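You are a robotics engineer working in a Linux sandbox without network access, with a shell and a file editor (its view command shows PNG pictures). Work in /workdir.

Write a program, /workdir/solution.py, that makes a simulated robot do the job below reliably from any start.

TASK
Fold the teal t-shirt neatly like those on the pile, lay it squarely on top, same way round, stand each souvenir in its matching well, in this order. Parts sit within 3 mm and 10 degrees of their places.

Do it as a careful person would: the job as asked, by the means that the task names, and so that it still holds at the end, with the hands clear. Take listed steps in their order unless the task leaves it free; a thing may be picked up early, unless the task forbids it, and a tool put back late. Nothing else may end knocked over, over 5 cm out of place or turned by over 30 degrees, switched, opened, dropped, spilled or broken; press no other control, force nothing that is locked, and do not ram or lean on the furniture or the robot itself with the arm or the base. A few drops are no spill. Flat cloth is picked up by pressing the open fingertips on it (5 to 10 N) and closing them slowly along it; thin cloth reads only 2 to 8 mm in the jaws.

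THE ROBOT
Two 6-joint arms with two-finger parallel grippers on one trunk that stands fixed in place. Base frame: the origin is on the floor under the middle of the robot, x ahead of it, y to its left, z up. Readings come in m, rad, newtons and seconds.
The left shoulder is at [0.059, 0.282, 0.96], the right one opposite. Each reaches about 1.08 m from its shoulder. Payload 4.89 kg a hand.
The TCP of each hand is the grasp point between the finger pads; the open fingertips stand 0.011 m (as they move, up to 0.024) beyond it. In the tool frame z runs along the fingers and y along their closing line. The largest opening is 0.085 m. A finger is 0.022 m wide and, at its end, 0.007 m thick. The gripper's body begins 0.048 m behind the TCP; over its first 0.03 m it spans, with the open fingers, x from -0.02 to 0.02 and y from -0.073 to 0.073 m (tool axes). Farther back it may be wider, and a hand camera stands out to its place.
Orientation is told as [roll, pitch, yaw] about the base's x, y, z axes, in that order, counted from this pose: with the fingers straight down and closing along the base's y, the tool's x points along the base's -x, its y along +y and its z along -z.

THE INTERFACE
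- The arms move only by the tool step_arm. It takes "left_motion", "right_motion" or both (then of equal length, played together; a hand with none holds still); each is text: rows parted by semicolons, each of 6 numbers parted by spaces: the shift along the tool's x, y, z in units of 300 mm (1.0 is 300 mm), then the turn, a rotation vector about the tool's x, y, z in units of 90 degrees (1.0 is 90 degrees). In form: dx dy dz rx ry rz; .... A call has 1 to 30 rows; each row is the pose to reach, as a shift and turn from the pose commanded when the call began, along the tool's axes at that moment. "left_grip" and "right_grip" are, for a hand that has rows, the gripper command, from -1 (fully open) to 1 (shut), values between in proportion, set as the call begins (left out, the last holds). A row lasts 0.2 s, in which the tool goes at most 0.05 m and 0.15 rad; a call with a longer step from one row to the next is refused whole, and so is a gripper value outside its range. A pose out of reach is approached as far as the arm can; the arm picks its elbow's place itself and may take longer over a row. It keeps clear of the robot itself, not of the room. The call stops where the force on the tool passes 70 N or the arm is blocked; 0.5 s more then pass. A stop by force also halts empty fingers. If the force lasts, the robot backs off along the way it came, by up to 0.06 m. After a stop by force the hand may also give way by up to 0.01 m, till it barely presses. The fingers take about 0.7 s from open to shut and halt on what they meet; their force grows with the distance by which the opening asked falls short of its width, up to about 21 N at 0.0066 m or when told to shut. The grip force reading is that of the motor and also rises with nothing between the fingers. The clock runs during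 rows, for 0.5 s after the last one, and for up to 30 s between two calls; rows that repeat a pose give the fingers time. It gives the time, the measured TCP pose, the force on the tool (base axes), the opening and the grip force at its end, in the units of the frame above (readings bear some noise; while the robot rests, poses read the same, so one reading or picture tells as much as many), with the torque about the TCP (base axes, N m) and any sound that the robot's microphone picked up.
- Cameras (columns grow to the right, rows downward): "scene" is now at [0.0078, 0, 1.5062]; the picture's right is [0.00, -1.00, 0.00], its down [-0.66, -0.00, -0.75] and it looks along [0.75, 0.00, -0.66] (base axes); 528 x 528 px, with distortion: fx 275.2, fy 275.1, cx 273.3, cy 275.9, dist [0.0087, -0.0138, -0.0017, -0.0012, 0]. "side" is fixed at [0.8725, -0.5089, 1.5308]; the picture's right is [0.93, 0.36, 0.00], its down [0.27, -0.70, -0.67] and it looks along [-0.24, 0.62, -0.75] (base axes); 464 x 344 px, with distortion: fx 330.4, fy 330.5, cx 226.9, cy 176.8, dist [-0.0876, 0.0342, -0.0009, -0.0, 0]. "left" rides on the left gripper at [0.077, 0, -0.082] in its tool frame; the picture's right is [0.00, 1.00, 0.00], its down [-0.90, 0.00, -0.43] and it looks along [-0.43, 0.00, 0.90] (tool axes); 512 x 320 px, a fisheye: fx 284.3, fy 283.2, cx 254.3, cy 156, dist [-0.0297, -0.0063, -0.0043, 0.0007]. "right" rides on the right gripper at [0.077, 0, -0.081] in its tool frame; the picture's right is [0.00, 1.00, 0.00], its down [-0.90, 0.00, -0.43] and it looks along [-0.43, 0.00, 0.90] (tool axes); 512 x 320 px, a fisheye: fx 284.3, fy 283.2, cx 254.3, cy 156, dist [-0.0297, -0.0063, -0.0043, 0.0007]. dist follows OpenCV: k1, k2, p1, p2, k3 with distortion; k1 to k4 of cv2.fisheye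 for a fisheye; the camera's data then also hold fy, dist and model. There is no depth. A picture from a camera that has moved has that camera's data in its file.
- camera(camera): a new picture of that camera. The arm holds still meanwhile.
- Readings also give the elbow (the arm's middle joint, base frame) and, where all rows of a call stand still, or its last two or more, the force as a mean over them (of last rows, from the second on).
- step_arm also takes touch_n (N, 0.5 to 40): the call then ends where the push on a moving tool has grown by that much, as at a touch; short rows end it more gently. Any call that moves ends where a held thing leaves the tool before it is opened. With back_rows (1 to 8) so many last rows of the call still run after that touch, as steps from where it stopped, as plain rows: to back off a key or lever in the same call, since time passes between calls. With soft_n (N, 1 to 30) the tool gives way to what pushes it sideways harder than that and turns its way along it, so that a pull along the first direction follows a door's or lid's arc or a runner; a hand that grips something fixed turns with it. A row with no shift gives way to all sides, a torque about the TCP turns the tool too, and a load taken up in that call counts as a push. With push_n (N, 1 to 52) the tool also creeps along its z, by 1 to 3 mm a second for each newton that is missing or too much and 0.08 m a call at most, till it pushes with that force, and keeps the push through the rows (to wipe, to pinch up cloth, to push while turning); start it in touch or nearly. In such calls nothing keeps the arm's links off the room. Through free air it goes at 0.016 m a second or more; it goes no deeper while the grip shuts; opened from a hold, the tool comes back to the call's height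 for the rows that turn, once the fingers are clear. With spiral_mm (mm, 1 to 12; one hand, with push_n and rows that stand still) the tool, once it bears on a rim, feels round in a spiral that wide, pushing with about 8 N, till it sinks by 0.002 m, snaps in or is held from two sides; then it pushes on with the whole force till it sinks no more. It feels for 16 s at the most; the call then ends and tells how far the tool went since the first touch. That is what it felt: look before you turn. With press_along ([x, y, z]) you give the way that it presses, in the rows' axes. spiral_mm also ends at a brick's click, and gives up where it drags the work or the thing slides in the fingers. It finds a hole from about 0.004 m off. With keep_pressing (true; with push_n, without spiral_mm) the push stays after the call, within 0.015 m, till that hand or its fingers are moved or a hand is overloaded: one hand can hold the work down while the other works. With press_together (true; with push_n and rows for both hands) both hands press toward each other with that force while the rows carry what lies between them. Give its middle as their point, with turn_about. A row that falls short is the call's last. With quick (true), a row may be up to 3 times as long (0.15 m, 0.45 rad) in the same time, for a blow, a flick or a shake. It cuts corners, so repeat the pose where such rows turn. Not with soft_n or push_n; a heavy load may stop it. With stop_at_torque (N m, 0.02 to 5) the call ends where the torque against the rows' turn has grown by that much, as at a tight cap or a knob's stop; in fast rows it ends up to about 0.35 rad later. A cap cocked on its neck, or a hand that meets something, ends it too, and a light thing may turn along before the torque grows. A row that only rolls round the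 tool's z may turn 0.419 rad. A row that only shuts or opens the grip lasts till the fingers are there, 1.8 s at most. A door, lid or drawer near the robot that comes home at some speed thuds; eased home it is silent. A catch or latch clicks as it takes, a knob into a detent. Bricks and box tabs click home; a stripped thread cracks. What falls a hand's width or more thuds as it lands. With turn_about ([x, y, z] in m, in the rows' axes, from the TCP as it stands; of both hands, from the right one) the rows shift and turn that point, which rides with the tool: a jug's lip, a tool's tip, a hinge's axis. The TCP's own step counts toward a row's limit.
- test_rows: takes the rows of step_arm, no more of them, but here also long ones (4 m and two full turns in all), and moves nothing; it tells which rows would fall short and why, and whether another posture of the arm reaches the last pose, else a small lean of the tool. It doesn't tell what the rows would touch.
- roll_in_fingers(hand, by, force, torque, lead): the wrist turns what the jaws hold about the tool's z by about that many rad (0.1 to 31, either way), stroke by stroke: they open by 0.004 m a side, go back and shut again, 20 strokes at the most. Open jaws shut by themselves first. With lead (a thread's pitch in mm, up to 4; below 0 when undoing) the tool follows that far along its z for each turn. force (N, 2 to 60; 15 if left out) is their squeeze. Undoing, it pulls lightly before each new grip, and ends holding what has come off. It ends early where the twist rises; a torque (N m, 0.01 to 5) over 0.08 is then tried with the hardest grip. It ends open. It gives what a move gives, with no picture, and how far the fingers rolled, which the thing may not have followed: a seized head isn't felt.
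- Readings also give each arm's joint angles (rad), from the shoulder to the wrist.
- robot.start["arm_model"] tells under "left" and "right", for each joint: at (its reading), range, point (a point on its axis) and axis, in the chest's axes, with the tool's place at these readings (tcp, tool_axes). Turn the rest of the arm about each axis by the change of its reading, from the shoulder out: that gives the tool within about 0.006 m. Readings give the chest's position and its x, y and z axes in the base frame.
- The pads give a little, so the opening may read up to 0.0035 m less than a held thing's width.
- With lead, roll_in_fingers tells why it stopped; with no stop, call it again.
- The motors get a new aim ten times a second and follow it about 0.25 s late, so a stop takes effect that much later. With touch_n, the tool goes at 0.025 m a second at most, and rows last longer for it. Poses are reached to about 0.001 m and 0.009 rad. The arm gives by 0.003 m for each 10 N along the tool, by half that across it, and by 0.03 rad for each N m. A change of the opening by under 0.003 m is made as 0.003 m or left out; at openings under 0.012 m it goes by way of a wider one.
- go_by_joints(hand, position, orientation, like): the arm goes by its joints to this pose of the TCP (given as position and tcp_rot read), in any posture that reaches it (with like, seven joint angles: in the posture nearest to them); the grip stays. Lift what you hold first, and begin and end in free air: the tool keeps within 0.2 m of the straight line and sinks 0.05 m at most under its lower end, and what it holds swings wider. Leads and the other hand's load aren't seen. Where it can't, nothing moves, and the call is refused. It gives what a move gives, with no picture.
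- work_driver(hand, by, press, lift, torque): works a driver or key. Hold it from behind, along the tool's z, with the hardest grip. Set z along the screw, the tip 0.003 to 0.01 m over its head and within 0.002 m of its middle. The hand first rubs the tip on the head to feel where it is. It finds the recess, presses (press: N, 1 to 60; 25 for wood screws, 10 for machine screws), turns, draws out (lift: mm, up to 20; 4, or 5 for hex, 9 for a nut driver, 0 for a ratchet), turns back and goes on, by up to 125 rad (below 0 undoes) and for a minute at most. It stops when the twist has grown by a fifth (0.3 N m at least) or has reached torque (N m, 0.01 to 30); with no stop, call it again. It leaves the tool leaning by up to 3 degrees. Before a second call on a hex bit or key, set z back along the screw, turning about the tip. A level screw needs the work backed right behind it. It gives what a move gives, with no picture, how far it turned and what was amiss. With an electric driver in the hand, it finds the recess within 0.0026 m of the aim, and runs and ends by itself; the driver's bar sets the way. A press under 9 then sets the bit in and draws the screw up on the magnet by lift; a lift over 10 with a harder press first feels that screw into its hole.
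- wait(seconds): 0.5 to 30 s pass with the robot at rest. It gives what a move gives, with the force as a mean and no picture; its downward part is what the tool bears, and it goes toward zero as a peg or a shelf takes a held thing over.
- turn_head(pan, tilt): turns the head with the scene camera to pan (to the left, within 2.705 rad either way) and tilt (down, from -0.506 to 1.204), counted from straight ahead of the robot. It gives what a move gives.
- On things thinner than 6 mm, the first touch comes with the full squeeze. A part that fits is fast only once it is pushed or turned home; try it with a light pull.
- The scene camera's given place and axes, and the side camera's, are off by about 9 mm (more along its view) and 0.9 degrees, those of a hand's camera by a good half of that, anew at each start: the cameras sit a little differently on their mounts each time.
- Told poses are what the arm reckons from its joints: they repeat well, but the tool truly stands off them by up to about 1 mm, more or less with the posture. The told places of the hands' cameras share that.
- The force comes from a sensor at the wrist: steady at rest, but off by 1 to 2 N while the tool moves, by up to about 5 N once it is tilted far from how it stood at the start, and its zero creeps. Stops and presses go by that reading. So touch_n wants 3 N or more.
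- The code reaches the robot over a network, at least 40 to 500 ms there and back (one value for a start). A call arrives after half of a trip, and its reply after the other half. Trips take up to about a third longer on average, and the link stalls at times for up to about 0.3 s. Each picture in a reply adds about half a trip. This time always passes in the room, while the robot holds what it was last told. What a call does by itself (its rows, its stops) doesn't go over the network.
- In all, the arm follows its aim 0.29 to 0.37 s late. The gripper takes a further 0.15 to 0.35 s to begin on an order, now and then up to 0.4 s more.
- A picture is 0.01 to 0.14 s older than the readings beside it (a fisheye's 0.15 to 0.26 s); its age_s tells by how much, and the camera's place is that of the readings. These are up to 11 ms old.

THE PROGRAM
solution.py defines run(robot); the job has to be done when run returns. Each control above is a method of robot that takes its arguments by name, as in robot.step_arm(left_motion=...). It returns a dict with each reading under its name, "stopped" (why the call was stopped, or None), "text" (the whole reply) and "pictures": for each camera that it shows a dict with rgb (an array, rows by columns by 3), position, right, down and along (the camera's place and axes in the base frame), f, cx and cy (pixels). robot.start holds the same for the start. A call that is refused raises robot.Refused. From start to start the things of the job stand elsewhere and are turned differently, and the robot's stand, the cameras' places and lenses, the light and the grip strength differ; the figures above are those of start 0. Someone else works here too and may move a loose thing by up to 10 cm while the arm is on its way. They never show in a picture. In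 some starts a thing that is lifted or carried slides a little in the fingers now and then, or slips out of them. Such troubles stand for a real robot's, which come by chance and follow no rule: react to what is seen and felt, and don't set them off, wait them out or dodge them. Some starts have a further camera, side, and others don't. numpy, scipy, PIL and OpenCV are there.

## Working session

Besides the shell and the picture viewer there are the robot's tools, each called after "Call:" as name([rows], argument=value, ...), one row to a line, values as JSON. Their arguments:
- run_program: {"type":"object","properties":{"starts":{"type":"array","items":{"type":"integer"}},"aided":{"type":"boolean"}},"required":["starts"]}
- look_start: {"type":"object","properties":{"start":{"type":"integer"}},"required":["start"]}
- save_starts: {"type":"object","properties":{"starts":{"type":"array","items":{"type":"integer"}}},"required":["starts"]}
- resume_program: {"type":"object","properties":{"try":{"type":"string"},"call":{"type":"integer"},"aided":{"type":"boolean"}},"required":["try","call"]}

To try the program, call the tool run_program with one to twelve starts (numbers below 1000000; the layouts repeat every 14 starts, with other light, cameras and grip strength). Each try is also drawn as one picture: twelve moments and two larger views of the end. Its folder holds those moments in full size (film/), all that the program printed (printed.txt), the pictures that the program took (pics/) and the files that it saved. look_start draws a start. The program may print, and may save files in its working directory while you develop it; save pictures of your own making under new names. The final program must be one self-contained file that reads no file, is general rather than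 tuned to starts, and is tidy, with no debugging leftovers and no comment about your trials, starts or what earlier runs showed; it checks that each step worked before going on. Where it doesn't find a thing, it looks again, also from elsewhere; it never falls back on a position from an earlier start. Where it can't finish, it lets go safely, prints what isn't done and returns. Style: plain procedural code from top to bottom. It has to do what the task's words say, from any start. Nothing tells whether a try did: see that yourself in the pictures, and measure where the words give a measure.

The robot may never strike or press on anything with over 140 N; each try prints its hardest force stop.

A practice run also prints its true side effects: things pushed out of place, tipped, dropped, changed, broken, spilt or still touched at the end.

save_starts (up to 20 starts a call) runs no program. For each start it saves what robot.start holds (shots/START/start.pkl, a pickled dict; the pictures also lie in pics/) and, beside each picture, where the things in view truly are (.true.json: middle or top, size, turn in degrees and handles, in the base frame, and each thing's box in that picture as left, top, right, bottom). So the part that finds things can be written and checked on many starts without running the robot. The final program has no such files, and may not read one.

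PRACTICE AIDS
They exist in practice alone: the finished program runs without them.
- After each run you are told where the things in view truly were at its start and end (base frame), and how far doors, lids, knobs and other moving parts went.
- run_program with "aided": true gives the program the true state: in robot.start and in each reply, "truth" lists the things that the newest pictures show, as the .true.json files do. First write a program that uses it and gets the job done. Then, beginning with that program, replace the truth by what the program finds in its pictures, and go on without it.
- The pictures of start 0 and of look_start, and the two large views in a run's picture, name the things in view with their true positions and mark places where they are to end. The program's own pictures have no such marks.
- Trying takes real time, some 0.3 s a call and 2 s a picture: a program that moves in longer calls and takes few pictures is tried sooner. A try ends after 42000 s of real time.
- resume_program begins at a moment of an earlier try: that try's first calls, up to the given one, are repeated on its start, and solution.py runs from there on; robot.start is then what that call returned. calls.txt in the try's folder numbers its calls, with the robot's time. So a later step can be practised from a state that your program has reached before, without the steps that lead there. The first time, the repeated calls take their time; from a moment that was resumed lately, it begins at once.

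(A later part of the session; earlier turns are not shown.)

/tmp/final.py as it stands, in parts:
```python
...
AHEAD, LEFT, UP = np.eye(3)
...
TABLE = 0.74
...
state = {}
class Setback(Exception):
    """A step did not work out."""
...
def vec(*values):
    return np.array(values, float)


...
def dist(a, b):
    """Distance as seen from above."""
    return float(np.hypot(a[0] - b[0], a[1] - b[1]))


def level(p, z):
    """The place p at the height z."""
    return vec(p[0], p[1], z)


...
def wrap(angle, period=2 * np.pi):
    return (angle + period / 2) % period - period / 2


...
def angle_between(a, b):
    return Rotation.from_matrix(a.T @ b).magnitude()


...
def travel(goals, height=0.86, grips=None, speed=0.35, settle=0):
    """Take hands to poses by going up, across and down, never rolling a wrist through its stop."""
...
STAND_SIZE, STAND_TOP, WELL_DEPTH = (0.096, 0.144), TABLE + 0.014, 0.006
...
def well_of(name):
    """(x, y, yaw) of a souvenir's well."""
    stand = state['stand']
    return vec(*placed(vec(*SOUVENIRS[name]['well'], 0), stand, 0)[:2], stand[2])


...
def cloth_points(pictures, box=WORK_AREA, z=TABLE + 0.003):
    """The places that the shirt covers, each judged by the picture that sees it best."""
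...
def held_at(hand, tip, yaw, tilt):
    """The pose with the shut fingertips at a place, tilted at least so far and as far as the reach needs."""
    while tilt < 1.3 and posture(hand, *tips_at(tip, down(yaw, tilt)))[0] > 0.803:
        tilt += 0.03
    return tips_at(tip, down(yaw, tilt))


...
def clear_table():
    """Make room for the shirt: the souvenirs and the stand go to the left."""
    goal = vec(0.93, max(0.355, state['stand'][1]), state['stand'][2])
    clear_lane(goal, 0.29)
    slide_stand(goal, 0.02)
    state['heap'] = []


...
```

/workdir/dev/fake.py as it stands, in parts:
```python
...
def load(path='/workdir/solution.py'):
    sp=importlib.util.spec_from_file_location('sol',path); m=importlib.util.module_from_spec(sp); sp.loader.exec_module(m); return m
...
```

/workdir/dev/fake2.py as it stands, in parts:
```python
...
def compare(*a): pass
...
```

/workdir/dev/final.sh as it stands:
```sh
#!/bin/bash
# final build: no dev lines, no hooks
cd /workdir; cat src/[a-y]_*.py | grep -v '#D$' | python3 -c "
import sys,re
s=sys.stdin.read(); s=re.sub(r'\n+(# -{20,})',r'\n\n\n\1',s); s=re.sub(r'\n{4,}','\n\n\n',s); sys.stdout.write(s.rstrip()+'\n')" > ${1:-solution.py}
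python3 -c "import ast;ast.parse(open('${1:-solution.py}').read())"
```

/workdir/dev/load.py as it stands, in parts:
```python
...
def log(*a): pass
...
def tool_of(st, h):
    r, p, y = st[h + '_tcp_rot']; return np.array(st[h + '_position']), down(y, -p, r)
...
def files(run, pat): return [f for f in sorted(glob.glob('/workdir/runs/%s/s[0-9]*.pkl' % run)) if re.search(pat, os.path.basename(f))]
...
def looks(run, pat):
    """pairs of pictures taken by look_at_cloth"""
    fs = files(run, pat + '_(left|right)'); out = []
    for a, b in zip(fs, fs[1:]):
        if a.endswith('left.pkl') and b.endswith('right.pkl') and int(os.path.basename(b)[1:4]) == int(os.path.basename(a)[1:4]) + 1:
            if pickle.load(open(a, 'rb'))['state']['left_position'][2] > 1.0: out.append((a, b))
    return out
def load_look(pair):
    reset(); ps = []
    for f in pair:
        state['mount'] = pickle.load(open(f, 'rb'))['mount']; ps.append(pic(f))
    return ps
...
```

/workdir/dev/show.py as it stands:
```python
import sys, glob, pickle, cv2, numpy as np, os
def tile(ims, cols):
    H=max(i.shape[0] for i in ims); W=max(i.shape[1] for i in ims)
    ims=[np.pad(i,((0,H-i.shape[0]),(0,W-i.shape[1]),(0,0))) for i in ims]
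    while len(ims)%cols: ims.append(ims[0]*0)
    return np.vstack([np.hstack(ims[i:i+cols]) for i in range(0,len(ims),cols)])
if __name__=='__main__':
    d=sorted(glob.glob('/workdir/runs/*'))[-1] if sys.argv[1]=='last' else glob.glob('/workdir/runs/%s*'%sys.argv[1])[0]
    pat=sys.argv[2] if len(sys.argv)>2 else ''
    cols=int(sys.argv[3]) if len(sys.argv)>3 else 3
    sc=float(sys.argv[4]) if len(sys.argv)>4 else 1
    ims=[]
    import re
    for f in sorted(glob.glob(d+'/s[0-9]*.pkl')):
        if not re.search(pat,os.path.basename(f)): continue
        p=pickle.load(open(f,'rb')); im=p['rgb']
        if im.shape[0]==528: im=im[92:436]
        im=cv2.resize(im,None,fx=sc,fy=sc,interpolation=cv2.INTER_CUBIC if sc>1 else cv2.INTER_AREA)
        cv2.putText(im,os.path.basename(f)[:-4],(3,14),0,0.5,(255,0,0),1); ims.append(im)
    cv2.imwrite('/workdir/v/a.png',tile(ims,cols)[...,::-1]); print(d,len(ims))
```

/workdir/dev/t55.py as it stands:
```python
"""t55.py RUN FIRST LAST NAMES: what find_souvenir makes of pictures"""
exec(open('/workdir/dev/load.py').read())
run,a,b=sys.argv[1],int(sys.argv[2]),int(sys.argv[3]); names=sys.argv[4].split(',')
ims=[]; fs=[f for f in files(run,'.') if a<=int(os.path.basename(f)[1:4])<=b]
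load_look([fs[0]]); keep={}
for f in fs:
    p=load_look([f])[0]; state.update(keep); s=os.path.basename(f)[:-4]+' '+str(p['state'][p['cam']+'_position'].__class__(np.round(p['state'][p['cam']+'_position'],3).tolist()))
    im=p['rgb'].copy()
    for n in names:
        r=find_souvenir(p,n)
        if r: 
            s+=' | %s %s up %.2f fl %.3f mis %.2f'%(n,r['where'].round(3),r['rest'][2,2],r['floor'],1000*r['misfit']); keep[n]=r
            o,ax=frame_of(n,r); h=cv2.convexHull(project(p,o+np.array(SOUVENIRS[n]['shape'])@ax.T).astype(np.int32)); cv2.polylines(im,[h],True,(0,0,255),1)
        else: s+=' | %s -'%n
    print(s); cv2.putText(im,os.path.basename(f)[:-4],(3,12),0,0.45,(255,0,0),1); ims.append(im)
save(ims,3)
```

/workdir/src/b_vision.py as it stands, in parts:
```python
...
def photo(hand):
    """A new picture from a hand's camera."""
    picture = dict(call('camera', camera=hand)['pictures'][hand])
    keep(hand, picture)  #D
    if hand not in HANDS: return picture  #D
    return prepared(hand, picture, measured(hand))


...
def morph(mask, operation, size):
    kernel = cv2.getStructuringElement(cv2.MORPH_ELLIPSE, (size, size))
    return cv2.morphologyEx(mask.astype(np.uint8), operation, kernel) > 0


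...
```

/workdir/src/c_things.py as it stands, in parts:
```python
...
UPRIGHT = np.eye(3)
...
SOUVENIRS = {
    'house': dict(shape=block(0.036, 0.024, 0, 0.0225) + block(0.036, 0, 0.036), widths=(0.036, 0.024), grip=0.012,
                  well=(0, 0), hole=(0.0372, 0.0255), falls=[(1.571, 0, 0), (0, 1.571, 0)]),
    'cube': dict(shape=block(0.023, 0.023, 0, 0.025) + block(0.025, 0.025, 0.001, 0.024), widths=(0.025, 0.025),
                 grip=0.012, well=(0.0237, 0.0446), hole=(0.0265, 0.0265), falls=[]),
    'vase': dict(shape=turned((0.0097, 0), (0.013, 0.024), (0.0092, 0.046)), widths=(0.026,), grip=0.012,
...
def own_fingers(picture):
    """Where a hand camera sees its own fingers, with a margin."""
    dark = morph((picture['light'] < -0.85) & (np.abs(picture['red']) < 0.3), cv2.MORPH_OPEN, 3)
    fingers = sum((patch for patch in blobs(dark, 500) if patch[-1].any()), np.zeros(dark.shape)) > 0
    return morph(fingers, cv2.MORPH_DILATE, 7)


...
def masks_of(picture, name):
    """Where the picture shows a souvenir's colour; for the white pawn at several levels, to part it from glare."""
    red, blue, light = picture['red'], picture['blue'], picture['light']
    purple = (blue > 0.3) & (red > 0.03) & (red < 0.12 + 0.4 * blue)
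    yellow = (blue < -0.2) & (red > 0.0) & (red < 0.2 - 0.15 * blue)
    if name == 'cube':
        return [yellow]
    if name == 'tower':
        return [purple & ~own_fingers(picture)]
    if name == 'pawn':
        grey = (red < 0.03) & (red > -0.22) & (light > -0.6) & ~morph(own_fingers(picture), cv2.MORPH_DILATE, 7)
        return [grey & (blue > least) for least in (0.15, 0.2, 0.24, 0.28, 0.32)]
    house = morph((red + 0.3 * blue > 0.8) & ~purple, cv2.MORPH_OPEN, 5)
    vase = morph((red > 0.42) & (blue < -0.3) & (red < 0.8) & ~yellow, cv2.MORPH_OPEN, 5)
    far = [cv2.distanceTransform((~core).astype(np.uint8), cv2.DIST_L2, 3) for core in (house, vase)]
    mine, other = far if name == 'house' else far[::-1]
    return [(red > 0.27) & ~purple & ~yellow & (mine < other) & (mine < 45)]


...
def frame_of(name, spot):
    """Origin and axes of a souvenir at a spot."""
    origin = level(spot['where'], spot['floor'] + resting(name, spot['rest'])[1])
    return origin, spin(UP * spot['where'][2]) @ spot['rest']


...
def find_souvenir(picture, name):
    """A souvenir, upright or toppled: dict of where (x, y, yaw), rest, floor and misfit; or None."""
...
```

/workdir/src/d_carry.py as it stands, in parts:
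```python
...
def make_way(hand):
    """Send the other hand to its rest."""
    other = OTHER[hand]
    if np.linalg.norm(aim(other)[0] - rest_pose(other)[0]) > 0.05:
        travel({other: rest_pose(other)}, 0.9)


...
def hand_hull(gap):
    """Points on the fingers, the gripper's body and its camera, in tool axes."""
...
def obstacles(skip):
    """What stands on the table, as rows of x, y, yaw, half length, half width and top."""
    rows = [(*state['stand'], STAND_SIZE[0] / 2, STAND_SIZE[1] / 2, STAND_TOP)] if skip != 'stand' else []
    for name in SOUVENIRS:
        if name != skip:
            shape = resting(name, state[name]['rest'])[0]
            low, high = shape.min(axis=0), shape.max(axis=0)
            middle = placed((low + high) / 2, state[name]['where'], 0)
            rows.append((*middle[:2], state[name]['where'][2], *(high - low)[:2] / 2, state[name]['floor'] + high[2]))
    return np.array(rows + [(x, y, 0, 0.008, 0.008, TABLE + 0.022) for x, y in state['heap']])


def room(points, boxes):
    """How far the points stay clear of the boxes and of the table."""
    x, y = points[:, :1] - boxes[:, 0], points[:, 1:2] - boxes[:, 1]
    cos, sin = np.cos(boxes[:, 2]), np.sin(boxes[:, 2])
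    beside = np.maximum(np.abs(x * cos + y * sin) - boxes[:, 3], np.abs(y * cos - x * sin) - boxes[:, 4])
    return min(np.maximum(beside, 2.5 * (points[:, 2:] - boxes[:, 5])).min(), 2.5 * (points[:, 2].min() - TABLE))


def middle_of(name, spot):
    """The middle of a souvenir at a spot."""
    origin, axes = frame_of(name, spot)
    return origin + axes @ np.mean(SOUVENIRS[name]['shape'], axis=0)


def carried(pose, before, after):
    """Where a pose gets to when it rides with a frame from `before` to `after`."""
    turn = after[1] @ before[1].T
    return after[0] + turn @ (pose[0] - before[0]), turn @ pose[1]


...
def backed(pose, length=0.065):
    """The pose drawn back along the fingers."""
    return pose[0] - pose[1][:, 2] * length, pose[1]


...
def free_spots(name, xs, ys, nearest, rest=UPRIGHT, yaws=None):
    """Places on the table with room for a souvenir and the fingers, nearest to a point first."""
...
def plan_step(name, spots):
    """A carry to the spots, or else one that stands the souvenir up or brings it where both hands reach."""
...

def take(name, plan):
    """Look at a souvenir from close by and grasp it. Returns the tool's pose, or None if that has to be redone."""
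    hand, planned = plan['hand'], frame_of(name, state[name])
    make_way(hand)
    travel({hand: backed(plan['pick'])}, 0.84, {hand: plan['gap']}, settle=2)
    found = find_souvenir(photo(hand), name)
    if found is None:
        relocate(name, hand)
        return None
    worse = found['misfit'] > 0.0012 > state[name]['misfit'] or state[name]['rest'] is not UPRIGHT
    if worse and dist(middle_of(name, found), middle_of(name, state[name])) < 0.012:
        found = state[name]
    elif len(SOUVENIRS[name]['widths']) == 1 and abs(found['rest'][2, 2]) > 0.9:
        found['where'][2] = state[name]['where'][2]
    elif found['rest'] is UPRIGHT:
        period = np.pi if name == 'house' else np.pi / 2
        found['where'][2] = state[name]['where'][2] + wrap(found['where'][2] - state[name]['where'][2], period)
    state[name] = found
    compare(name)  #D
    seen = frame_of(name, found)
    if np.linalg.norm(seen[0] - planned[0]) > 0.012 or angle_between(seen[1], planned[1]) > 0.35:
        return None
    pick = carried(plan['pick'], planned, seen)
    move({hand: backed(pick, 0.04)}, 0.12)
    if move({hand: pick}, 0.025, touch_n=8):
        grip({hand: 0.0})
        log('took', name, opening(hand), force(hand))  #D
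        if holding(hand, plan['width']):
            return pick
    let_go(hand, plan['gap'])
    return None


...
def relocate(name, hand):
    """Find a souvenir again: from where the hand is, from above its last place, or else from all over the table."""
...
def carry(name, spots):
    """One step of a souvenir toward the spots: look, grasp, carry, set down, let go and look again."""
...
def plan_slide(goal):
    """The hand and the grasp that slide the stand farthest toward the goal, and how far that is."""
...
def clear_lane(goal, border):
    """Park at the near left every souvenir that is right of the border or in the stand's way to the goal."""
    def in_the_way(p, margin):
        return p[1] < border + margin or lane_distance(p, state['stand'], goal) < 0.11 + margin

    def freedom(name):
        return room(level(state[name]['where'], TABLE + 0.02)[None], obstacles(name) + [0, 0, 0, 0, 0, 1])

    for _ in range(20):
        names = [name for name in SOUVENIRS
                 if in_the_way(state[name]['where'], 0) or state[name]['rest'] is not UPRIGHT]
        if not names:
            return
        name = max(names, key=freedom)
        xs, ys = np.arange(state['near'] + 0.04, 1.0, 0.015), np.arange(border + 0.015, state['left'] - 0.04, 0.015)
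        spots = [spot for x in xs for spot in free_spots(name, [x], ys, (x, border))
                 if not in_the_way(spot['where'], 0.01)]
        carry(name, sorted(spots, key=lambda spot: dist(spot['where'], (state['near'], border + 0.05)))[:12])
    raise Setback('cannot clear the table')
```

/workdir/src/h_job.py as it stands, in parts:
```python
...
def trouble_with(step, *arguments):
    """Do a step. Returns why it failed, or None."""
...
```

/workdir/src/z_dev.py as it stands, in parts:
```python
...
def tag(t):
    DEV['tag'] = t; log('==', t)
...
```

```bash
cd /workdir; python3 - <<'E'
p='/workdir/src/d_carry.py'; s=open(p).read()
old="""    hand, planned = plan['hand'], frame_of(name, state[name])
    make_way(hand)
    travel({hand: backed(plan['pick'])}, 0.84, {hand: plan['gap']}, settle=2)
    found = find_souvenir(photo(hand), name)
    if found is None:
        relocate(name, hand)
        return None
"""
new="""    hand, planned = plan['hand'], frame_of(name, state[name])
    make_way(hand)
    travel({hand: backed(plan['pick'])}, 0.84, {hand: plan['gap']}, settle=2)
    found = find_souvenir(photo(hand), name)
    if found is None:
        # It has been moved, or a neighbour spoils this view: then a look from elsewhere has to do.
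        relocate(name, hand)
        found = state[name]
        if np.linalg.norm(frame_of(name, found)[0] - planned[0]) > 0.006:
            return None
        make_way(hand)
        travel({hand: backed(plan['pick'])}, 0.84, {hand: plan['gap']}, settle=2)
"""
assert old in s; s=s.replace(old,new)
old=s[s.index("    def freedom(name):"):]
new='''    def freedom(name):
        return room(level(state[name]['where'], TABLE + 0.02)[None], obstacles(name) + [0, 0, 0, 0, 0, 1])

    def drawback(p, roll):
        edge = min(p[0] - state['near'], state['left'] - p[1])
        return dist(p, (state['near'] + roll, border + 0.05)) + 2 * max(roll - edge, 0)

    tries = dict.fromkeys(SOUVENIRS, 0)
    for _ in range(24):
        names = [name for name in SOUVENIRS
                 if in_the_way(state[name]['where'], 0) or state[name]['rest'] is not UPRIGHT]
        if not names:
            return
        name = max(names, key=lambda name: freedom(name) - 0.03 * tries[name])
        tries[name] += 1
        xs, ys = np.arange(state['near'] + 0.04, 1.0, 0.015), np.arange(border + 0.025, state['left'] - 0.04, 0.015)
        spots = [spot for x in xs for spot in free_spots(name, [x], ys, (x, border))
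                 if not in_the_way(spot['where'], 0.01)]
        # It stays as far from the table's edges as it would tumble or roll if it fell over.
        roll = 0.17 if len(SOUVENIRS[name]['widths']) == 1 else 0.085
        carry(name, sorted(spots, key=lambda spot: drawback(spot['where'], roll))[:12])
    raise Setback('cannot clear the table')
'''
s=s.replace(old,new)
s=s.replace('"""Park at the near left every souvenir','"""Park on the left every souvenir')
open(p,'w').write(s)

p='/workdir/src/c_things.py'; s=open(p).read()
old="""        grey = (red < 0.03) & (red > -0.22) & (light > -0.6) & ~morph(own_fingers(picture), cv2.MORPH_DILATE, 7)
"""
new="""        # Beside an overexposed table, whose red is cut off, the pawn looks redder.
        warmest = 0.12 if np.mean(picture['rgb'][..., 0] > 250) > 0.25 else 0.03
        grey = (red < warmest) & (red > -0.22) & (light > -0.6) & ~morph(own_fingers(picture), cv2.MORPH_DILATE, 7)
"""
assert old in s; s=s.replace(old,new); open(p,'w').write(s)

p='/workdir/src/h_job.py'; s=open(p).read()
old="""    for name in SOUVENIRS:
        tag('seat-' + name)  #D
        troubles['the ' + name] = trouble_with(seat, name)
"""
new="""    for name in 2 * list(SOUVENIRS):
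        if name not in state['seated']:
            tag('seat-' + name)  #D
            troubles['the ' + name] = trouble_with(seat, name)
"""
assert old in s; s=s.replace(old,new); open(p,'w').write(s)
E
python3 dev/t55.py 026_start62 5 35 pawn | sed 's/ up 1.00 fl 0.740//g' | cut -c1-100; python3 - <<'E'
import glob,cv2,numpy as np
for d in sorted(glob.glob('/workdir/runs/02[3456]_*')):
    F=[np.mean(cv2.imread(f)[...,2]>250) for f in sorted(glob.glob(d+'/pics/*_left.png'))[::4]]
    if F and max(F)>0.15: print(d[-11:],np.round(F,2))
E
ls dev/main*; cat dev/build.sh; cat src/z_dev.py
```

```text
s005_ready_left [0.681, 0.22, 1.0] | pawn [0.736 0.243 0.056] mis 0.26
s006_ready_left [0.68, 0.0, 1.0] | pawn [ 0.736  0.243 -0.108] mis 0.39
s007_ready_left [0.861, 0.3, 1.001] | pawn -
s008_ready_left [0.841, 0.049, 1.0] | pawn -
s009_ready_left [0.66, 0.42, 0.999] | pawn [0.736 0.244 0.054] mis 0.34
s010_ready_right [0.68, -0.219, 1.0] | pawn [ 0.735  0.245 -0.235] mis 1.00
s011_clear_left [0.64, 0.014, 0.84] | pawn -
s012_clear_left [0.61, 0.335, 0.839] | pawn -
s013_clear_left [0.807, 0.228, 0.841] | pawn [ 0.736  0.245 -0.067] mis 0.27
s014_clear_left [0.61, 0.41, 0.841] | pawn -
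s015_clear_left [0.642, 0.141, 0.841] | pawn -
s016_clear_left [0.69, 0.349, 0.891] | pawn -
s017_clear_left [0.748, 0.347, 0.845] | pawn [0.736 0.245 0.038] mis 0.21
s018_clear_left [0.759, 0.348, 0.822] | pawn [0.736 0.244 0.153] mis 0.27
s019_clear_left [0.716, 0.189, 0.816] | pawn [ 0.736  0.244 -0.083] mis 0.36
s020_clear_left [0.757, 0.147, 0.841] | pawn -
s021_clear_left [0.67, 0.351, 0.841] | pawn -
s022_clear_left [0.733, 0.244, 0.853] | pawn [0.735 0.244 0.015] mis 0.42
s023_clear_left [0.67, 0.411, 0.854] | pawn [0.669 0.411 0.04 ] mis 0.25
s024_clear_left [0.69, 0.41, 0.891] | pawn [ 0.67   0.41  -0.017] mis 0.24
s025_clear_left [0.681, 0.22, 1.0] | pawn [0.67 0.41 0.13] mis 0.34
s026_clear_left [0.658, 0.287, 0.852] | pawn [0.67  0.409 0.116] mis 0.22
s027_clear_left [0.61, 0.47, 0.846] | pawn -
s028_clear_left [0.63, 0.472, 0.89] | pawn [0.67  0.41  0.097] mis 0.22
s029_clear_left [0.604, 0.47, 0.839] | pawn [0.658 0.415 1.228] up -0.11 fl 0.740 mis 1.29
s030_clear_left [0.527, 0.459, 0.823] | pawn -
s031_clear_left [0.761, 0.221, 0.816] | pawn -
s032_clear_left [0.761, 0.146, 0.851] | pawn -
s033_clear_left [0.609, 0.471, 0.852] | pawn [0.678 0.392 3.542] up -0.11 fl 0.740 mis 1.51
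s034_clear_left [0.861, 0.134, 0.848] | pawn -
s035_clear_left [0.893, 0.374, 0.833] | pawn -
025_start43 [0.26 0.19 0.06 0.29 0.35 0.34 0.17 0.17 0.44 0.4  0.29]
026_start60 [0.13 0.01 0.04 0.38 0.52 0.16 0.   0.21 0.08 0.06 0.09 0.21]
026_start62 [0.49 0.58 0.31 0.31 0.34 0.57 0.34 0.31 0.37 0.17 0.24 0.43 0.55 0.35
 0.37 0.55]
dev/main_air.py
dev/main_cloth.py
dev/main_full.py
dev/main_pile.py
dev/main_rigid.py
dev/main_rigid2.py
dev/main_var.py
#!/bin/bash
# dev/build.sh MAIN : dev build
cd /workdir; cat src/[a-y]_*.py src/z_dev.py "$@" > solution.py; python3 -c "import ast;ast.parse(open('/workdir/solution.py').read())"


# ---------------------------------------------------------------- dev hooks
import pickle, time, traceback
DEV = dict(n=0, tag='', truth={}, t0=time.time())
def log(*a):
    with open('log.txt', 'a') as f: print('[%.1f|%d]' % (state['reading']['t'], time.time() - DEV['t0']), *[np.round(x, 4).tolist() if isinstance(x, (np.ndarray, float, np.floating)) else x for x in a], file=f)
def tag(t):
    DEV['tag'] = t; log('==', t)
def check_reply(r, paths, done):
    keys = ('_mean force', '_position', '_tcp_rot', '_force', '_torque', '_width', '_joint', '_elbow', 'chest', 'head pan', 'joints allow')
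    nt = [l for l in r['text'].split('\n') if not (any(k in l[:26] for k in keys) or l.startswith('t: '))]
    for h, p in paths.items():
        e, a = np.linalg.norm(measured(h)[0] - p[-1][0]), angle_between(measured(h)[1], p[-1][1])
        if done and (e > 0.005 or a > 0.04): log('   off', h, e, a, force(h))
    if nt or r['stopped'] or not done: log('   !!', done, (r['stopped'] or '')[:90], [x[:170] for x in nt if x != r['stopped']])
_call = call
def call(control, **arguments):
    r = _call(control, **arguments)
    if control == 'camera':
        DEV['last'] = r.get('truth') or []
        DEV['truth'].update({(t['name'].split()[-1] if 'folded' not in t['name'] else 'pile'): t for t in DEV['last'][::-1]})
    return r
def keep(camera, picture):
    DEV['n'] += 1
    pickle.dump(dict(picture, truth=DEV['last'], mount=dict(state['mount']), state={k: v for k, v in state['reading'].items() if k not in ('pictures', 'truth', 'text', 'arm_model')}), open('s%03d_%s_%s.pkl' % (DEV['n'], DEV['tag'], camera), 'wb'))
def compare(name):
    t = DEV['truth'].get(name); w = state[name]['where'] if name in SOUVENIRS else state[name]
    extra = ['misfit %.2f' % (state[name]['misfit'] * 1000), '' if state[name]['rest'] is UPRIGHT else 'LYING'] if name in SOUVENIRS else []
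    if t and name == 'pile': t = max([x for x in DEV['last'] if 'folded' in x['name']] or [t], key=lambda x: x['centre'][2])
    if t: log('  see', name, w, 'err', np.round((w[:2] - t['centre'][:2]) * 1000, 1), round(float(np.degrees(wrap(w[2] - np.radians(t.get('yaw', 0)), np.pi / 2))), 1), 'tilt', t.get('tilt'), *extra)
    else: log('  see', name, w, *extra)
def inspect(hand, name):
    photo(hand); t, s = DEV['truth'].get(name), DEV['truth'].get('stand')
    if t and s:
        w = placed(vec(*SOUVENIRS[name]['well'], 0), vec(*s['centre'][:2], np.radians(s['yaw'])), 0)
        log('  true', name, np.array(t['centre']) - w, t.get('yaw'), s['yaw'], 'tilt', t.get('tilt'), 'in tool', measured(hand)[1].T @ (t['centre'] - measured(hand)[0]))
def views(t, hands=False):
    old = DEV['tag']; DEV['tag'] = old + '-' + t
    photo('scene'); s = DEV['truth'].get('t-shirt') or {}
    if hands: photo('left'); photo('right')
    if DEV.get('side', True):
        try: photo('side')
        except Exception: DEV['side'] = False
    log('  view', t, {k: v for k, v in s.items() if k in ('own_corners', 'neck', 'size', 'centre', 'top_z', 'lies_open', 'yaw')})
    DEV['tag'] = old
def true_corner(p):
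    s = DEV['truth'].get('t-shirt')
    if s and 'own_corners' in s:
        C = np.array(s['own_corners']); i = int(np.argmin(np.hypot(*(C[:, :2] - p[:2]).T))); log('  nearest corner', i, C[i] - p)
```

```bash
cd /workdir; python3 - <<'E'
p='/workdir/src/d_carry.py'; s=open(p).read()
old=s[s.index("def take(name, plan):"):s.index("    pick = carried(plan['pick'], planned, seen)")]
new='''def take(name, plan):
    """Look at a souvenir from close by and grasp it. Returns the tool's pose, or None if that has to be redone."""
    def approach():
        make_way(hand)
        travel({hand: backed(plan['pick'])}, 0.84, {hand: plan['gap']}, settle=2)

    hand, before = plan['hand'], state[name]
    approach()
    found = find_souvenir(photo(hand), name)
    if found is None:
        # It has been moved, or a neighbour spoils this view: then a look from elsewhere has to do.
        relocate(name, hand)
        found = state[name]
        if dist(found['where'], before['where']) > 0.006:
            return None
        approach()
    worse = found['misfit'] > 0.0012 > before['misfit'] or before['rest'] is not UPRIGHT
    if worse and dist(middle_of(name, found), middle_of(name, before)) < 0.012:
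        found = before
    elif len(SOUVENIRS[name]['widths']) == 1 and abs(found['rest'][2, 2]) > 0.9:
        found['where'][2] = before['where'][2]
    elif found['rest'] is UPRIGHT:
        period = np.pi if name == 'house' else np.pi / 2
        found['where'][2] = before['where'][2] + wrap(found['where'][2] - before['where'][2], period)
    state[name] = found
    compare(name)  #D
    planned, seen = frame_of(name, before), frame_of(name, found)
    if np.linalg.norm(seen[0] - planned[0]) > 0.012 or angle_between(seen[1], planned[1]) > 0.35:
        return None
'''
s=s.replace(old,new); open(p,'w').write(s)
E
cat dev/main_rigid2.py; cat dev/main_full.py; cat dev/seats.py; head -70 dev/fake2.py
```

```text
LP = [0.5346, 0.6668, 0.5821, 0.556, 0.683, 0.5193, 0.5957, 0.5092, 0.6646, 0.629, 0.5397, 0.6048]
def run(robot):
    state.update(robot=robot, reading=robot.start, mount={}, table_colour={}, seated=[], heap=[], top=PILE_TOP)
    state['aim'] = {hand: measured(hand) for hand in HANDS}
    try: job(int(np.argmin(np.abs(np.array(LP) - robot.start['left_position'][0]))))
    except Exception as e:
        log(traceback.format_exc()); print('FAILED', repr(e))
_insert, _set_down, _doubt = insert, set_down, vase_doubt
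def job(k):
    global set_down, vase_doubt
    tag('ready'); get_ready()
    rng = np.random.default_rng(k)
    name = 'vase'
    tag('topple')
    spots = free_spots(name, np.arange(state['near'] + 0.08, 0.85, 0.03), np.arange(0.05, 0.36, 0.03), (rng.uniform(0.65, 0.85), rng.uniform(0.1, 0.36)), UPRIGHT, [rng.uniform(-3, 3)])
    plan = plan_carry(name, spots); pick = plan and take(name, plan)
    if pick:
        put = carried(pick, frame_of(name, state[name]), frame_of(name, plan['spot'])); hand = plan['hand']
        bring(hand, name, put)
        for a in rng.permutation([0.85, -0.85]):
            P = (put[0] + UP * 0.012, put[1] @ spin(LEFT * a))
            if reachable(hand, *P): break
        move({hand: P}, 0.15); let_go(hand, 0.06); relocate(name, hand)
    def wrong(picture, patch, spot):
        d = _doubt(picture, patch, spot)
        if abs(spot['rest'][2, 2]) > 0.9 or DEV.get('stood'): return d
        origin, axes = frame_of('vase', spot); view = unit(picture['position'] - origin - axes[:, 2] * 0.023)
        return 0.0007 - d if abs(axes[:, 2] @ view) < 0.45 else d
    if k % 4 == 0: vase_doubt = wrong
    def shifted(hand, put):
        if DEV['tag'] == 'seat-pawn' and DEV.get('shift', 1) and dist(put[0], well_of('pawn')) < 0.03 and k % 2:
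            DEV['shift'] = 0; put[0][:] += put[1] @ heading(k // 2 * np.pi / 3) * [0.0022, 0.0022, 0]
            above = _set_down(hand, put)
            if k % 4 == 3 and above > 0.003:
                move({hand: (aim(hand)[0] - UP * 0.002, aim(hand)[1])}, 0.02)
                move({hand: (aim(hand)[0] - UP * 0.003 - put[1] @ heading(k // 2 * np.pi / 3) * [0.007, 0.007, 0], aim(hand)[1])}, 0.02); return 0.0
            return above
        return _set_down(hand, put)
    set_down = shifted
    _compare = compare
    def compare2(n):
        _compare(n)
        if n == 'vase' and state['vase']['rest'][2, 2] < -0.9: DEV['stood'] = True
    globals()['compare'] = compare2
    for name in SOUVENIRS:
        tag('seat-' + name)
        try: seat(name)
        except Setback as e: print(e); log(e)
    travel({h: rest_pose(h) for h in HANDS}, 0.9)
    print('seated', state['seated'], state['reading']['t'])
_run = run
def run(robot):
    try:
        _run(robot); print('t', state['reading']['t'], state['seated'])
    except Exception as e:
        log(traceback.format_exc()); print('CRASH', DEV['tag'], repr(e))
"""seats.py RUNS: true offsets of the souvenirs in their wells in the last pictures"""
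exec(open('/workdir/dev/load.py').read())
for r in sys.argv[1].split(','):
  for d in sorted(glob.glob('/workdir/runs/'+r),key=lambda d:(d.split('_start')[0],int(d.split('start')[-1]))):
    run=os.path.basename(d); fs=files(run,'seat-'); T={}
    for f in fs[-3:]:
        p=pickle.load(open(f,'rb')); T.update({t['name'].split()[-1]:t for t in p.get('truth') or []})
    if 'stand' not in T: continue
    s=T['stand']; out=[]
    for n in SOUVENIRS:
        if n in T:
            t=T[n]; w=placed(vec(*SOUVENIRS[n]['well'],0),vec(*s['centre'][:2],np.radians(s['yaw'])),0)
            out.append('%s %.1f z%.0f t%s'%(n,1000*dist(w,t['centre']),1000*(t['centre'][2]-0.74),t.get('tilt')))
    print(run,' | '.join(out))
"""Kinematic stand-in: checks rows and reach of the cloth moves."""
import sys; sys.path.insert(0,'/workdir/dev')
exec(open('/workdir/dev/load.py').read())
exec(open('/workdir/dev/links.py').read())
class Fake:
    class Refused(Exception): pass
    def __init__(s):
        s.pose={h:rest_pose(h) for h in HANDS}; s.r={'t':0.0,'stopped':None,'text':''}; s.bad=[]
        for h in HANDS: s.r[h+'_grip_width']=0.085; s.r[h+'_gripper_force']=0
        s.sync()
    def sync(s):
        for h in HANDS:
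            p,R=s.pose[h]; s.r[h+'_position']=list(p); s.r[h+'_tcp_rot']=list(Rotation.from_matrix(R@FINGERS_DOWN).as_euler('xyz'))
            w=s.r[h+'_grip_width']; low=(p+R[:,2]*tip_depth(w))[2]-0.011*abs(R[2,0])-abs(R[2,1])*(w/2+0.004)
            s.r[h+'_force']=[0,0,max(0,TABLE+0.002-low)*3300]
            if low<TABLE-0.005: s.bad.append((s.r['t'],h,'deep',round(low,4)))
    def step_arm(s,**kw):
        s.r=dict(s.r); way={}
        for h in HANDS:
            if h+'_motion' not in kw: continue
            rows=np.array([[float(x) for x in row.split()] for row in kw[h+'_motion'].split(';')]); n=len(rows); assert n<=30
            p0,R0=last=s.pose[h]; k=3 if kw.get('quick') else 1; way[h]=[]
            for row in rows:
                p=p0+R0@row[:3]*0.3; R=R0@spin(row[3:]*np.pi/2)
                assert np.linalg.norm(p-last[0])<=0.0501*k and angle_between(last[1],R)<=0.1501*k,(h,row)
                last=(p,R); way[h].append(last)
                if not reachable(h,p,R,0.8135): s.bad.append((round(s.r['t'],1),DEV['tag'],h,np.round(p,3).tolist(),np.round(posture(h,p,R),3).tolist()))
            s.pose[h]=last
            if h+'_grip' in kw: s.r[h+'_grip_width']=max(0.003,(1-kw[h+'_grip'])/2*0.085)
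        for i in range(n):
            P={h:(way[h][i] if h in way else s.pose[h]) for h in HANDS}
            H={h:P[h][0]+np.vstack([hand_hull(s.r[h+'_grip_width']),[(x,y,z) for x in(-.04,0,.04) for y in (-.04,0,.04) for z in (-.1,-.14,-.18,-.24)]])@P[h][1].T for h in HANDS}
            d=np.linalg.norm(H['left'][:,None]-H['right'][None],axis=2).min()
            c=clearance(P['left'],P['right'])
            if c[0]<0.05: s.bad.append((round(s.r['t'],1),DEV['tag'],'links',c,i,n))
            if d<0.025: s.bad.append((round(s.r['t'],1),DEV['tag'],'close',round(d,3),i,n,P['left'][0].round(2),P['right'][0].round(2)))
        s.r['t']+=n*0.2+0.7; s.sync(); return s.r
DEV={'tag':''}
def log(*a):
    if a[0] in ('half',): print(a[-1],end=' ')
def tag(t): DEV['tag']=t; print('%.0f'%state['reading']['t'],t,end=' | ')
def views(t,h=0): pass
def true_corner(p): pass
def check_reply(*a): pass
def photo(c): return None
def poly(P):
    im=np.zeros((700,700),np.uint8); cv2.fillPoly(im,[np.round((np.array(P)-[0.3,-0.7])/0.002).astype(np.int32)],1)
    return np.c_[np.argwhere(im)[:,::-1]*0.002+[0.3,-0.7],np.zeros(int(im.sum()))]
shape=[None]
def cloth_points(p,box=WORK_AREA,z=0):
    P=poly(shape[0]); return P[(P[:,0]>box[0])&(P[:,0]<box[1])&(P[:,1]>box[2])&(P[:,1]<box[3])]
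_release=release
def release(*a):
    if nxt: shape[0]=nxt.pop(0)
    _release(*a)
def shows_print(*a): return True
def compare(*a): pass
def look_at_pile(): travel({'left': rest_pose('left'), 'right': looking_at('right', level(state['pile'], 0.78), 0.4, aside=0.38)}, 0.95); return state['pile']
DEV['last']=[]
HOMES=[(0.887,-0.507,-0.57),(0.829,-0.613,-0.24),(0.847,-0.614,0.445),(0.781,-0.616,0.15),(0.856,-0.576,0.12),(0.857,-0.638,0.3),(0.834,-0.52,-0.47),(0.75,-0.737,0.17),(0.748,-0.53,0.2),(0.854,-0.491,0.55),(0.873,-0.62,0.21),(0.81,-0.707,0.21),(0.858,-0.604,-0.4),(0.769,-0.628,0.19),(0.92,-0.6,0),(0.9,-0.7,0.4)]
def report(R):
    print(); seen=set()
    for b in R.bad:
        if b[:3] not in seen: print('  ',min([c for c in R.bad if c[:3]==b[:3]],key=lambda c:c[3]))
        seen.add(b[:3])
tuck=0
def start_over(): put_down(); state['top']=PILE_TOP; return_pile()
for near in (0.566,0.576,0.622):
    R=Fake(); state.update(robot=R,reading=R.r,near=near,aim=dict(R.pose)); M=MIDDLE; tip=(0.87,-0.06)
    shape[0]=[tip,(tip[0]+0.1,tip[1]-0.1),(tip[0]-0.1,tip[1]-0.1)]
```

```bash
cd /workdir; cat > dev/t60.py <<'E'
"""parking plans on all layouts (no motion)"""
exec(open('/workdir/dev/load.py').read())
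LEFTS={1:.544,2:.502,3:.499,4:.592,5:.601,7:.499,8:.595,9:.7,10:.496,11:.448,12:.595,13:.601,0:.55,6:.55}
def carry(name,spots):
    plan=plan_step(name,spots); state[name]=dict(plan['spot'],misfit=0); N.append(name[0]+'%.1f'%np.arccos(-plan['pick'][1][2,2]))
def slide_stand(goal,tol): plan_slide(goal); state['stand']=goal
for s in range(14):
    T={t['name'].split()[-1]:t for t in json.load(open('shots/%d/pics/000_scene.true.json'%s))['things']}
    state.update(near=0.62 if s==1 else 0.57,left=LEFTS[s],seated=[]); N=[]
    c=T['t-shirt']['centre']; state['heap']=[(c[0]+a,c[1]+b) for a in np.arange(-.08,.081,.016) for b in np.arange(-.08,.081,.016)]
    state['stand']=home=vec(*T['stand']['centre'][:2],np.radians(T['stand']['yaw']))
    for n in SOUVENIRS: state[n]=dict(where=vec(*T[n]['centre'][:2],np.radians(T[n]['yaw'])),rest=UPRIGHT,floor=TABLE,misfit=0)
    t=time.time(); clear_table()
    print(s,LEFTS[s],' '.join('%s %.2f,%.2f'%(n[0],*state[n]['where'][:2]) for n in SOUVENIRS),N,'%.0fs'%(time.time()-t),end=' | ')
    state['stand']=home; N=[]
    for n in SOUVENIRS:
        well,count=well_of(n),{'house':2,'cube':4,'tower':4}.get(n,12)
        carry(n,[dict(where=vec(*well[:2],well[2]+k*2*np.pi/count),rest=UPRIGHT,floor=STAND_TOP-WELL_DEPTH,well=True) for k in range(count)])
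        if 'well' not in state[n]: N[-1]+='!'
    print(N)
E
python3 dev/t60.py
cat > dev/main_souv.py <<'E'
def do_shirt():
    heap = state['heap']
    clear_table()
    state['heap'] = heap
    log('parked', {n: state[n]['where'][:2].round(2).tolist() for n in SOUVENIRS})
_run = run
def run(robot):
    try:
        _run(robot)
    except Exception as e:
        log(traceback.format_exc()); print('CRASH', DEV['tag'], repr(e))
E
```

```text
0 0.55 h 0.66,0.35 c 0.66,0.41 v 0.75,0.35 p 0.81,0.38 t 0.68,0.29 ['h0.0', 'c0.0', 'v0.0', 'p0.0'] 0s | ['h0.0', 'c0.0', 'v0.0', 'p0.1', 'tnan']
1 0.544 h 0.71,0.41 c 0.71,0.35 v 0.80,0.35 p 0.80,0.41 t 0.72,0.47 ['h0.7', 'c0.0', 'v0.0', 'p0.0', 'h0.0', 't0.1'] 0s | ['h0.0', 'c0.0', 'v0.0', 'p0.0', 't0.0']
2 0.502 h 0.66,0.35 c 0.72,0.35 v 0.78,0.33 p 0.76,0.39 t 0.67,0.41 ['h0.0', 'c0.3', 'v0.0', 'p0.0', 't0.0'] 0s | ['h0.1', 'c0.1', 'v0.0', 'p0.3', 't0.0']
3 0.499 h 0.66,0.35 c 0.72,0.33 v 0.79,0.33 p 0.75,0.39 t 0.66,0.41 ['h0.0', 'c0.0', 'v0.0', 'p0.0', 't0.0'] 0s | ['h0.1', 'c0.3', 'v0.0', 'p0.3', 't0.0']
4 0.592 h 0.66,0.35 c 0.72,0.33 v 0.78,0.35 p 0.75,0.41 t 0.66,0.41 ['h0.0', 'c0.0', 'v0.0', 'p0.0', 't0.5'] 0s | ['h0.0', 'cnan', 'v0.0', 'p0.0', 't0.0']
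5 0.601 h 0.66,0.42 c 0.66,0.35 v 0.81,0.33 p 0.75,0.35 t 0.70,0.39 ['c0.0', 'p0.0', 't0.0', 'h0.0', 'v0.0'] 0s | ['h0.0', 'c0.1', 'v0.0', 'p0.3', 't0.0']
6 0.55 h 0.67,0.35 c 0.66,0.41 v 0.75,0.35 p 0.81,0.36 t 0.72,0.41 ['h0.0', 'v0.0', 'p0.0', 'c0.0', 't0.0'] 0s | ['h0.0', 'c0.0', 'v0.1', 'p0.0', 't0.1']
7 0.499 h 0.66,0.35 c 0.72,0.35 v 0.78,0.33 p 0.76,0.39 t 0.66,0.42 ['h0.0', 'c0.0', 'v0.0', 't0.0', 'p0.4'] 0s | ['h0.1', 'c0.0', 'v0.1', 'p0.0', 't0.3']
8 0.595 h 0.71,0.31 c 0.66,0.32 v 0.76,0.36 p 0.75,0.42 t 0.67,0.38 ['c0.0', 'v0.0', 'p0.0', 't0.0'] 0s | ['h0.0', 'c0.0', 'v0.0', 'p0.0', 't0.0']
9 0.7 h 0.70,0.45 c 0.66,0.35 v 0.76,0.39 p 0.73,0.34 t 0.67,0.41 ['c0.0', 'v0.0', 't0.0', 'h0.0'] 0s | ['h0.0', 'c0.0', 'v0.0', 'p0.0', 't0.0']
10 0.496 h 0.66,0.35 c 0.72,0.35 v 0.78,0.32 p 0.79,0.38 t 0.67,0.41 ['hnan', 'c0.0', 'v0.0', 'p0.0', 't0.0'] 0s | ['hnan', 'c0.0', 'v0.0', 'p0.0', 't0.1']
11 0.448 h 0.66,0.35 c 0.67,0.41 v 0.75,0.32 p 0.81,0.35 t 0.72,0.38 ['h0.0', 'c0.7', 'v0.0', 'p0.0', 't0.0', 'c0.0'] 0s | ['h0.3', 'c0.0', 'v0.3', 'p0.1', 't0.4']
12 0.595 h 0.66,0.35 c 0.70,0.47 v 0.75,0.41 p 0.75,0.35 t 0.66,0.42 ['p0.0', 'v0.0', 'h0.0', 't0.0', 'c0.0'] 0s | ['h0.0', 'c0.1', 'v0.0', 'p0.0', 't0.0']
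13 0.601 h 0.66,0.35 c 0.69,0.39 v 0.75,0.35 p 0.81,0.32 t 0.66,0.45 ['h0.0', 'c0.0', 'v0.0', 'p0.0', 't0.0'] 0s | ['h0.0', 'c0.0', 'v0.1', 'p0.0', 't0.0']/workdir/dev/t60.py:5: RuntimeWarning: invalid value encountered in arccos
  plan=plan_step(name,spots); state[name]=dict(plan['spot'],misfit=0); N.append(name[0]+'%.1f'%np.arccos(-plan['pick'][1][2,2]))
```

```bash
cd /workdir; cat > dev/t61.py <<'E'
"""how far left the cloth and the low parts of the hands get, per x"""
exec(open('/workdir/dev/load.py').read())
xs=np.arange(0.6,0.9,0.03); best=np.zeros(len(xs)); bh=np.zeros(len(xs))
for d in sorted(glob.glob('/workdir/runs/02[456]_*')):
    run=os.path.basename(d)
    for l in looks(run,'(rope|spread)')+looks(run,'sides')[:1]:
        ps=load_look(l); pts=cloth_points(ps)
        best=np.maximum(best,[pts[np.abs(pts[:,0]-x)<0.015,1].max(initial=0) for x in xs])
    for f in files(run,'(rope|spread|hem)_left'):
        st=pickle.load(open(f,'rb'))['state']; p,ax=tool_of(st,'left')
        if p[2]<0.85:
            H=p-UP*0.04+hand_hull(0.04)@ax.T; H=H[H[:,2]<TABLE+0.062]
            bh=np.maximum(bh,[H[np.abs(H[:,0]-x)<0.015,1].max(initial=0) for x in xs])
print(xs.round(2)); print(best.round(3)); print(bh.round(3))
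p,ax=held_at('right',vec(0.83,0.25,TABLE+0.014),0.7,0.4); H=p+hand_hull(0.04)@ax.T; H=H[H[:,2]<TABLE+0.062]; print(np.round([H[np.abs(H[:,0]-x)<0.015,1].max(initial=0) for x in xs],3))
E
python3 dev/t61.py
```

```text
[0.6  0.63 0.66 0.69 0.72 0.75 0.78 0.81 0.84 0.87 0.9 ]
[0.156 0.206 0.236 0.248 0.244 0.226 0.244 0.274 0.274 0.216 0.2  ]
[0.142 0.185 0.201 0.206 0.198 0.166 0.292 0.291 0.281 0.282 0.249]
[0.    0.    0.    0.    0.    0.    0.274 0.277 0.241 0.    0.   ]
```

```bash
cd /workdir; sed -i 's/np.arange(border + 0.025, state/np.arange(border + 0.04, state/; s/roll = 0.17 if len/roll = 0.15 if len/' src/d_carry.py; python3 dev/t60.py 2>/dev/null | cut -c1-75; bash dev/build.sh dev/main_souv.py
```

```text
0 0.55 h 0.66,0.34 c 0.66,0.41 v 0.73,0.34 p 0.79,0.33 t 0.68,0.29 ['h0.0',
1 0.544 h 0.71,0.41 c 0.71,0.34 v 0.78,0.34 p 0.77,0.41 t 0.74,0.47 ['h0.7'
2 0.502 h 0.66,0.34 c 0.72,0.34 v 0.78,0.33 p 0.76,0.39 t 0.67,0.41 ['h0.0'
3 0.499 h 0.66,0.34 c 0.72,0.33 v 0.79,0.34 p 0.72,0.41 t 0.66,0.42 ['h0.0'
4 0.592 h 0.66,0.34 c 0.72,0.33 v 0.73,0.39 p 0.78,0.34 t 0.66,0.41 ['h0.0'
5 0.601 h 0.66,0.44 c 0.66,0.34 v 0.79,0.33 p 0.73,0.34 t 0.70,0.41 ['c0.0'
6 0.55 h 0.67,0.34 c 0.66,0.41 v 0.73,0.34 p 0.79,0.36 t 0.72,0.41 ['h0.0',
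7 0.499 h 0.66,0.34 c 0.72,0.34 v 0.78,0.33 p 0.76,0.39 t 0.66,0.42 ['h0.0'
8 0.595 h 0.71,0.31 c 0.66,0.38 v 0.73,0.38 p 0.79,0.34 t 0.67,0.44 ['c0.0'
9 0.7 h 0.70,0.45 c 0.66,0.34 v 0.76,0.39 p 0.73,0.34 t 0.67,0.41 ['c0.0', 
10 0.496 h 0.66,0.34 c 0.72,0.34 v 0.78,0.34 p 0.72,0.41 t 0.64,0.42 ['hnan
11 0.448 h 0.66,0.34 c 0.81,0.39 v 0.72,0.33 p 0.78,0.33 t 0.72,0.39 ['h0.0
12 0.595 h 0.66,0.34 c 0.79,0.34 v 0.73,0.41 p 0.73,0.34 t 0.66,0.42 ['p0.0
13 0.601 h 0.66,0.34 c 0.69,0.39 v 0.73,0.33 p 0.76,0.39 t 0.66,0.45 ['h0.0
```

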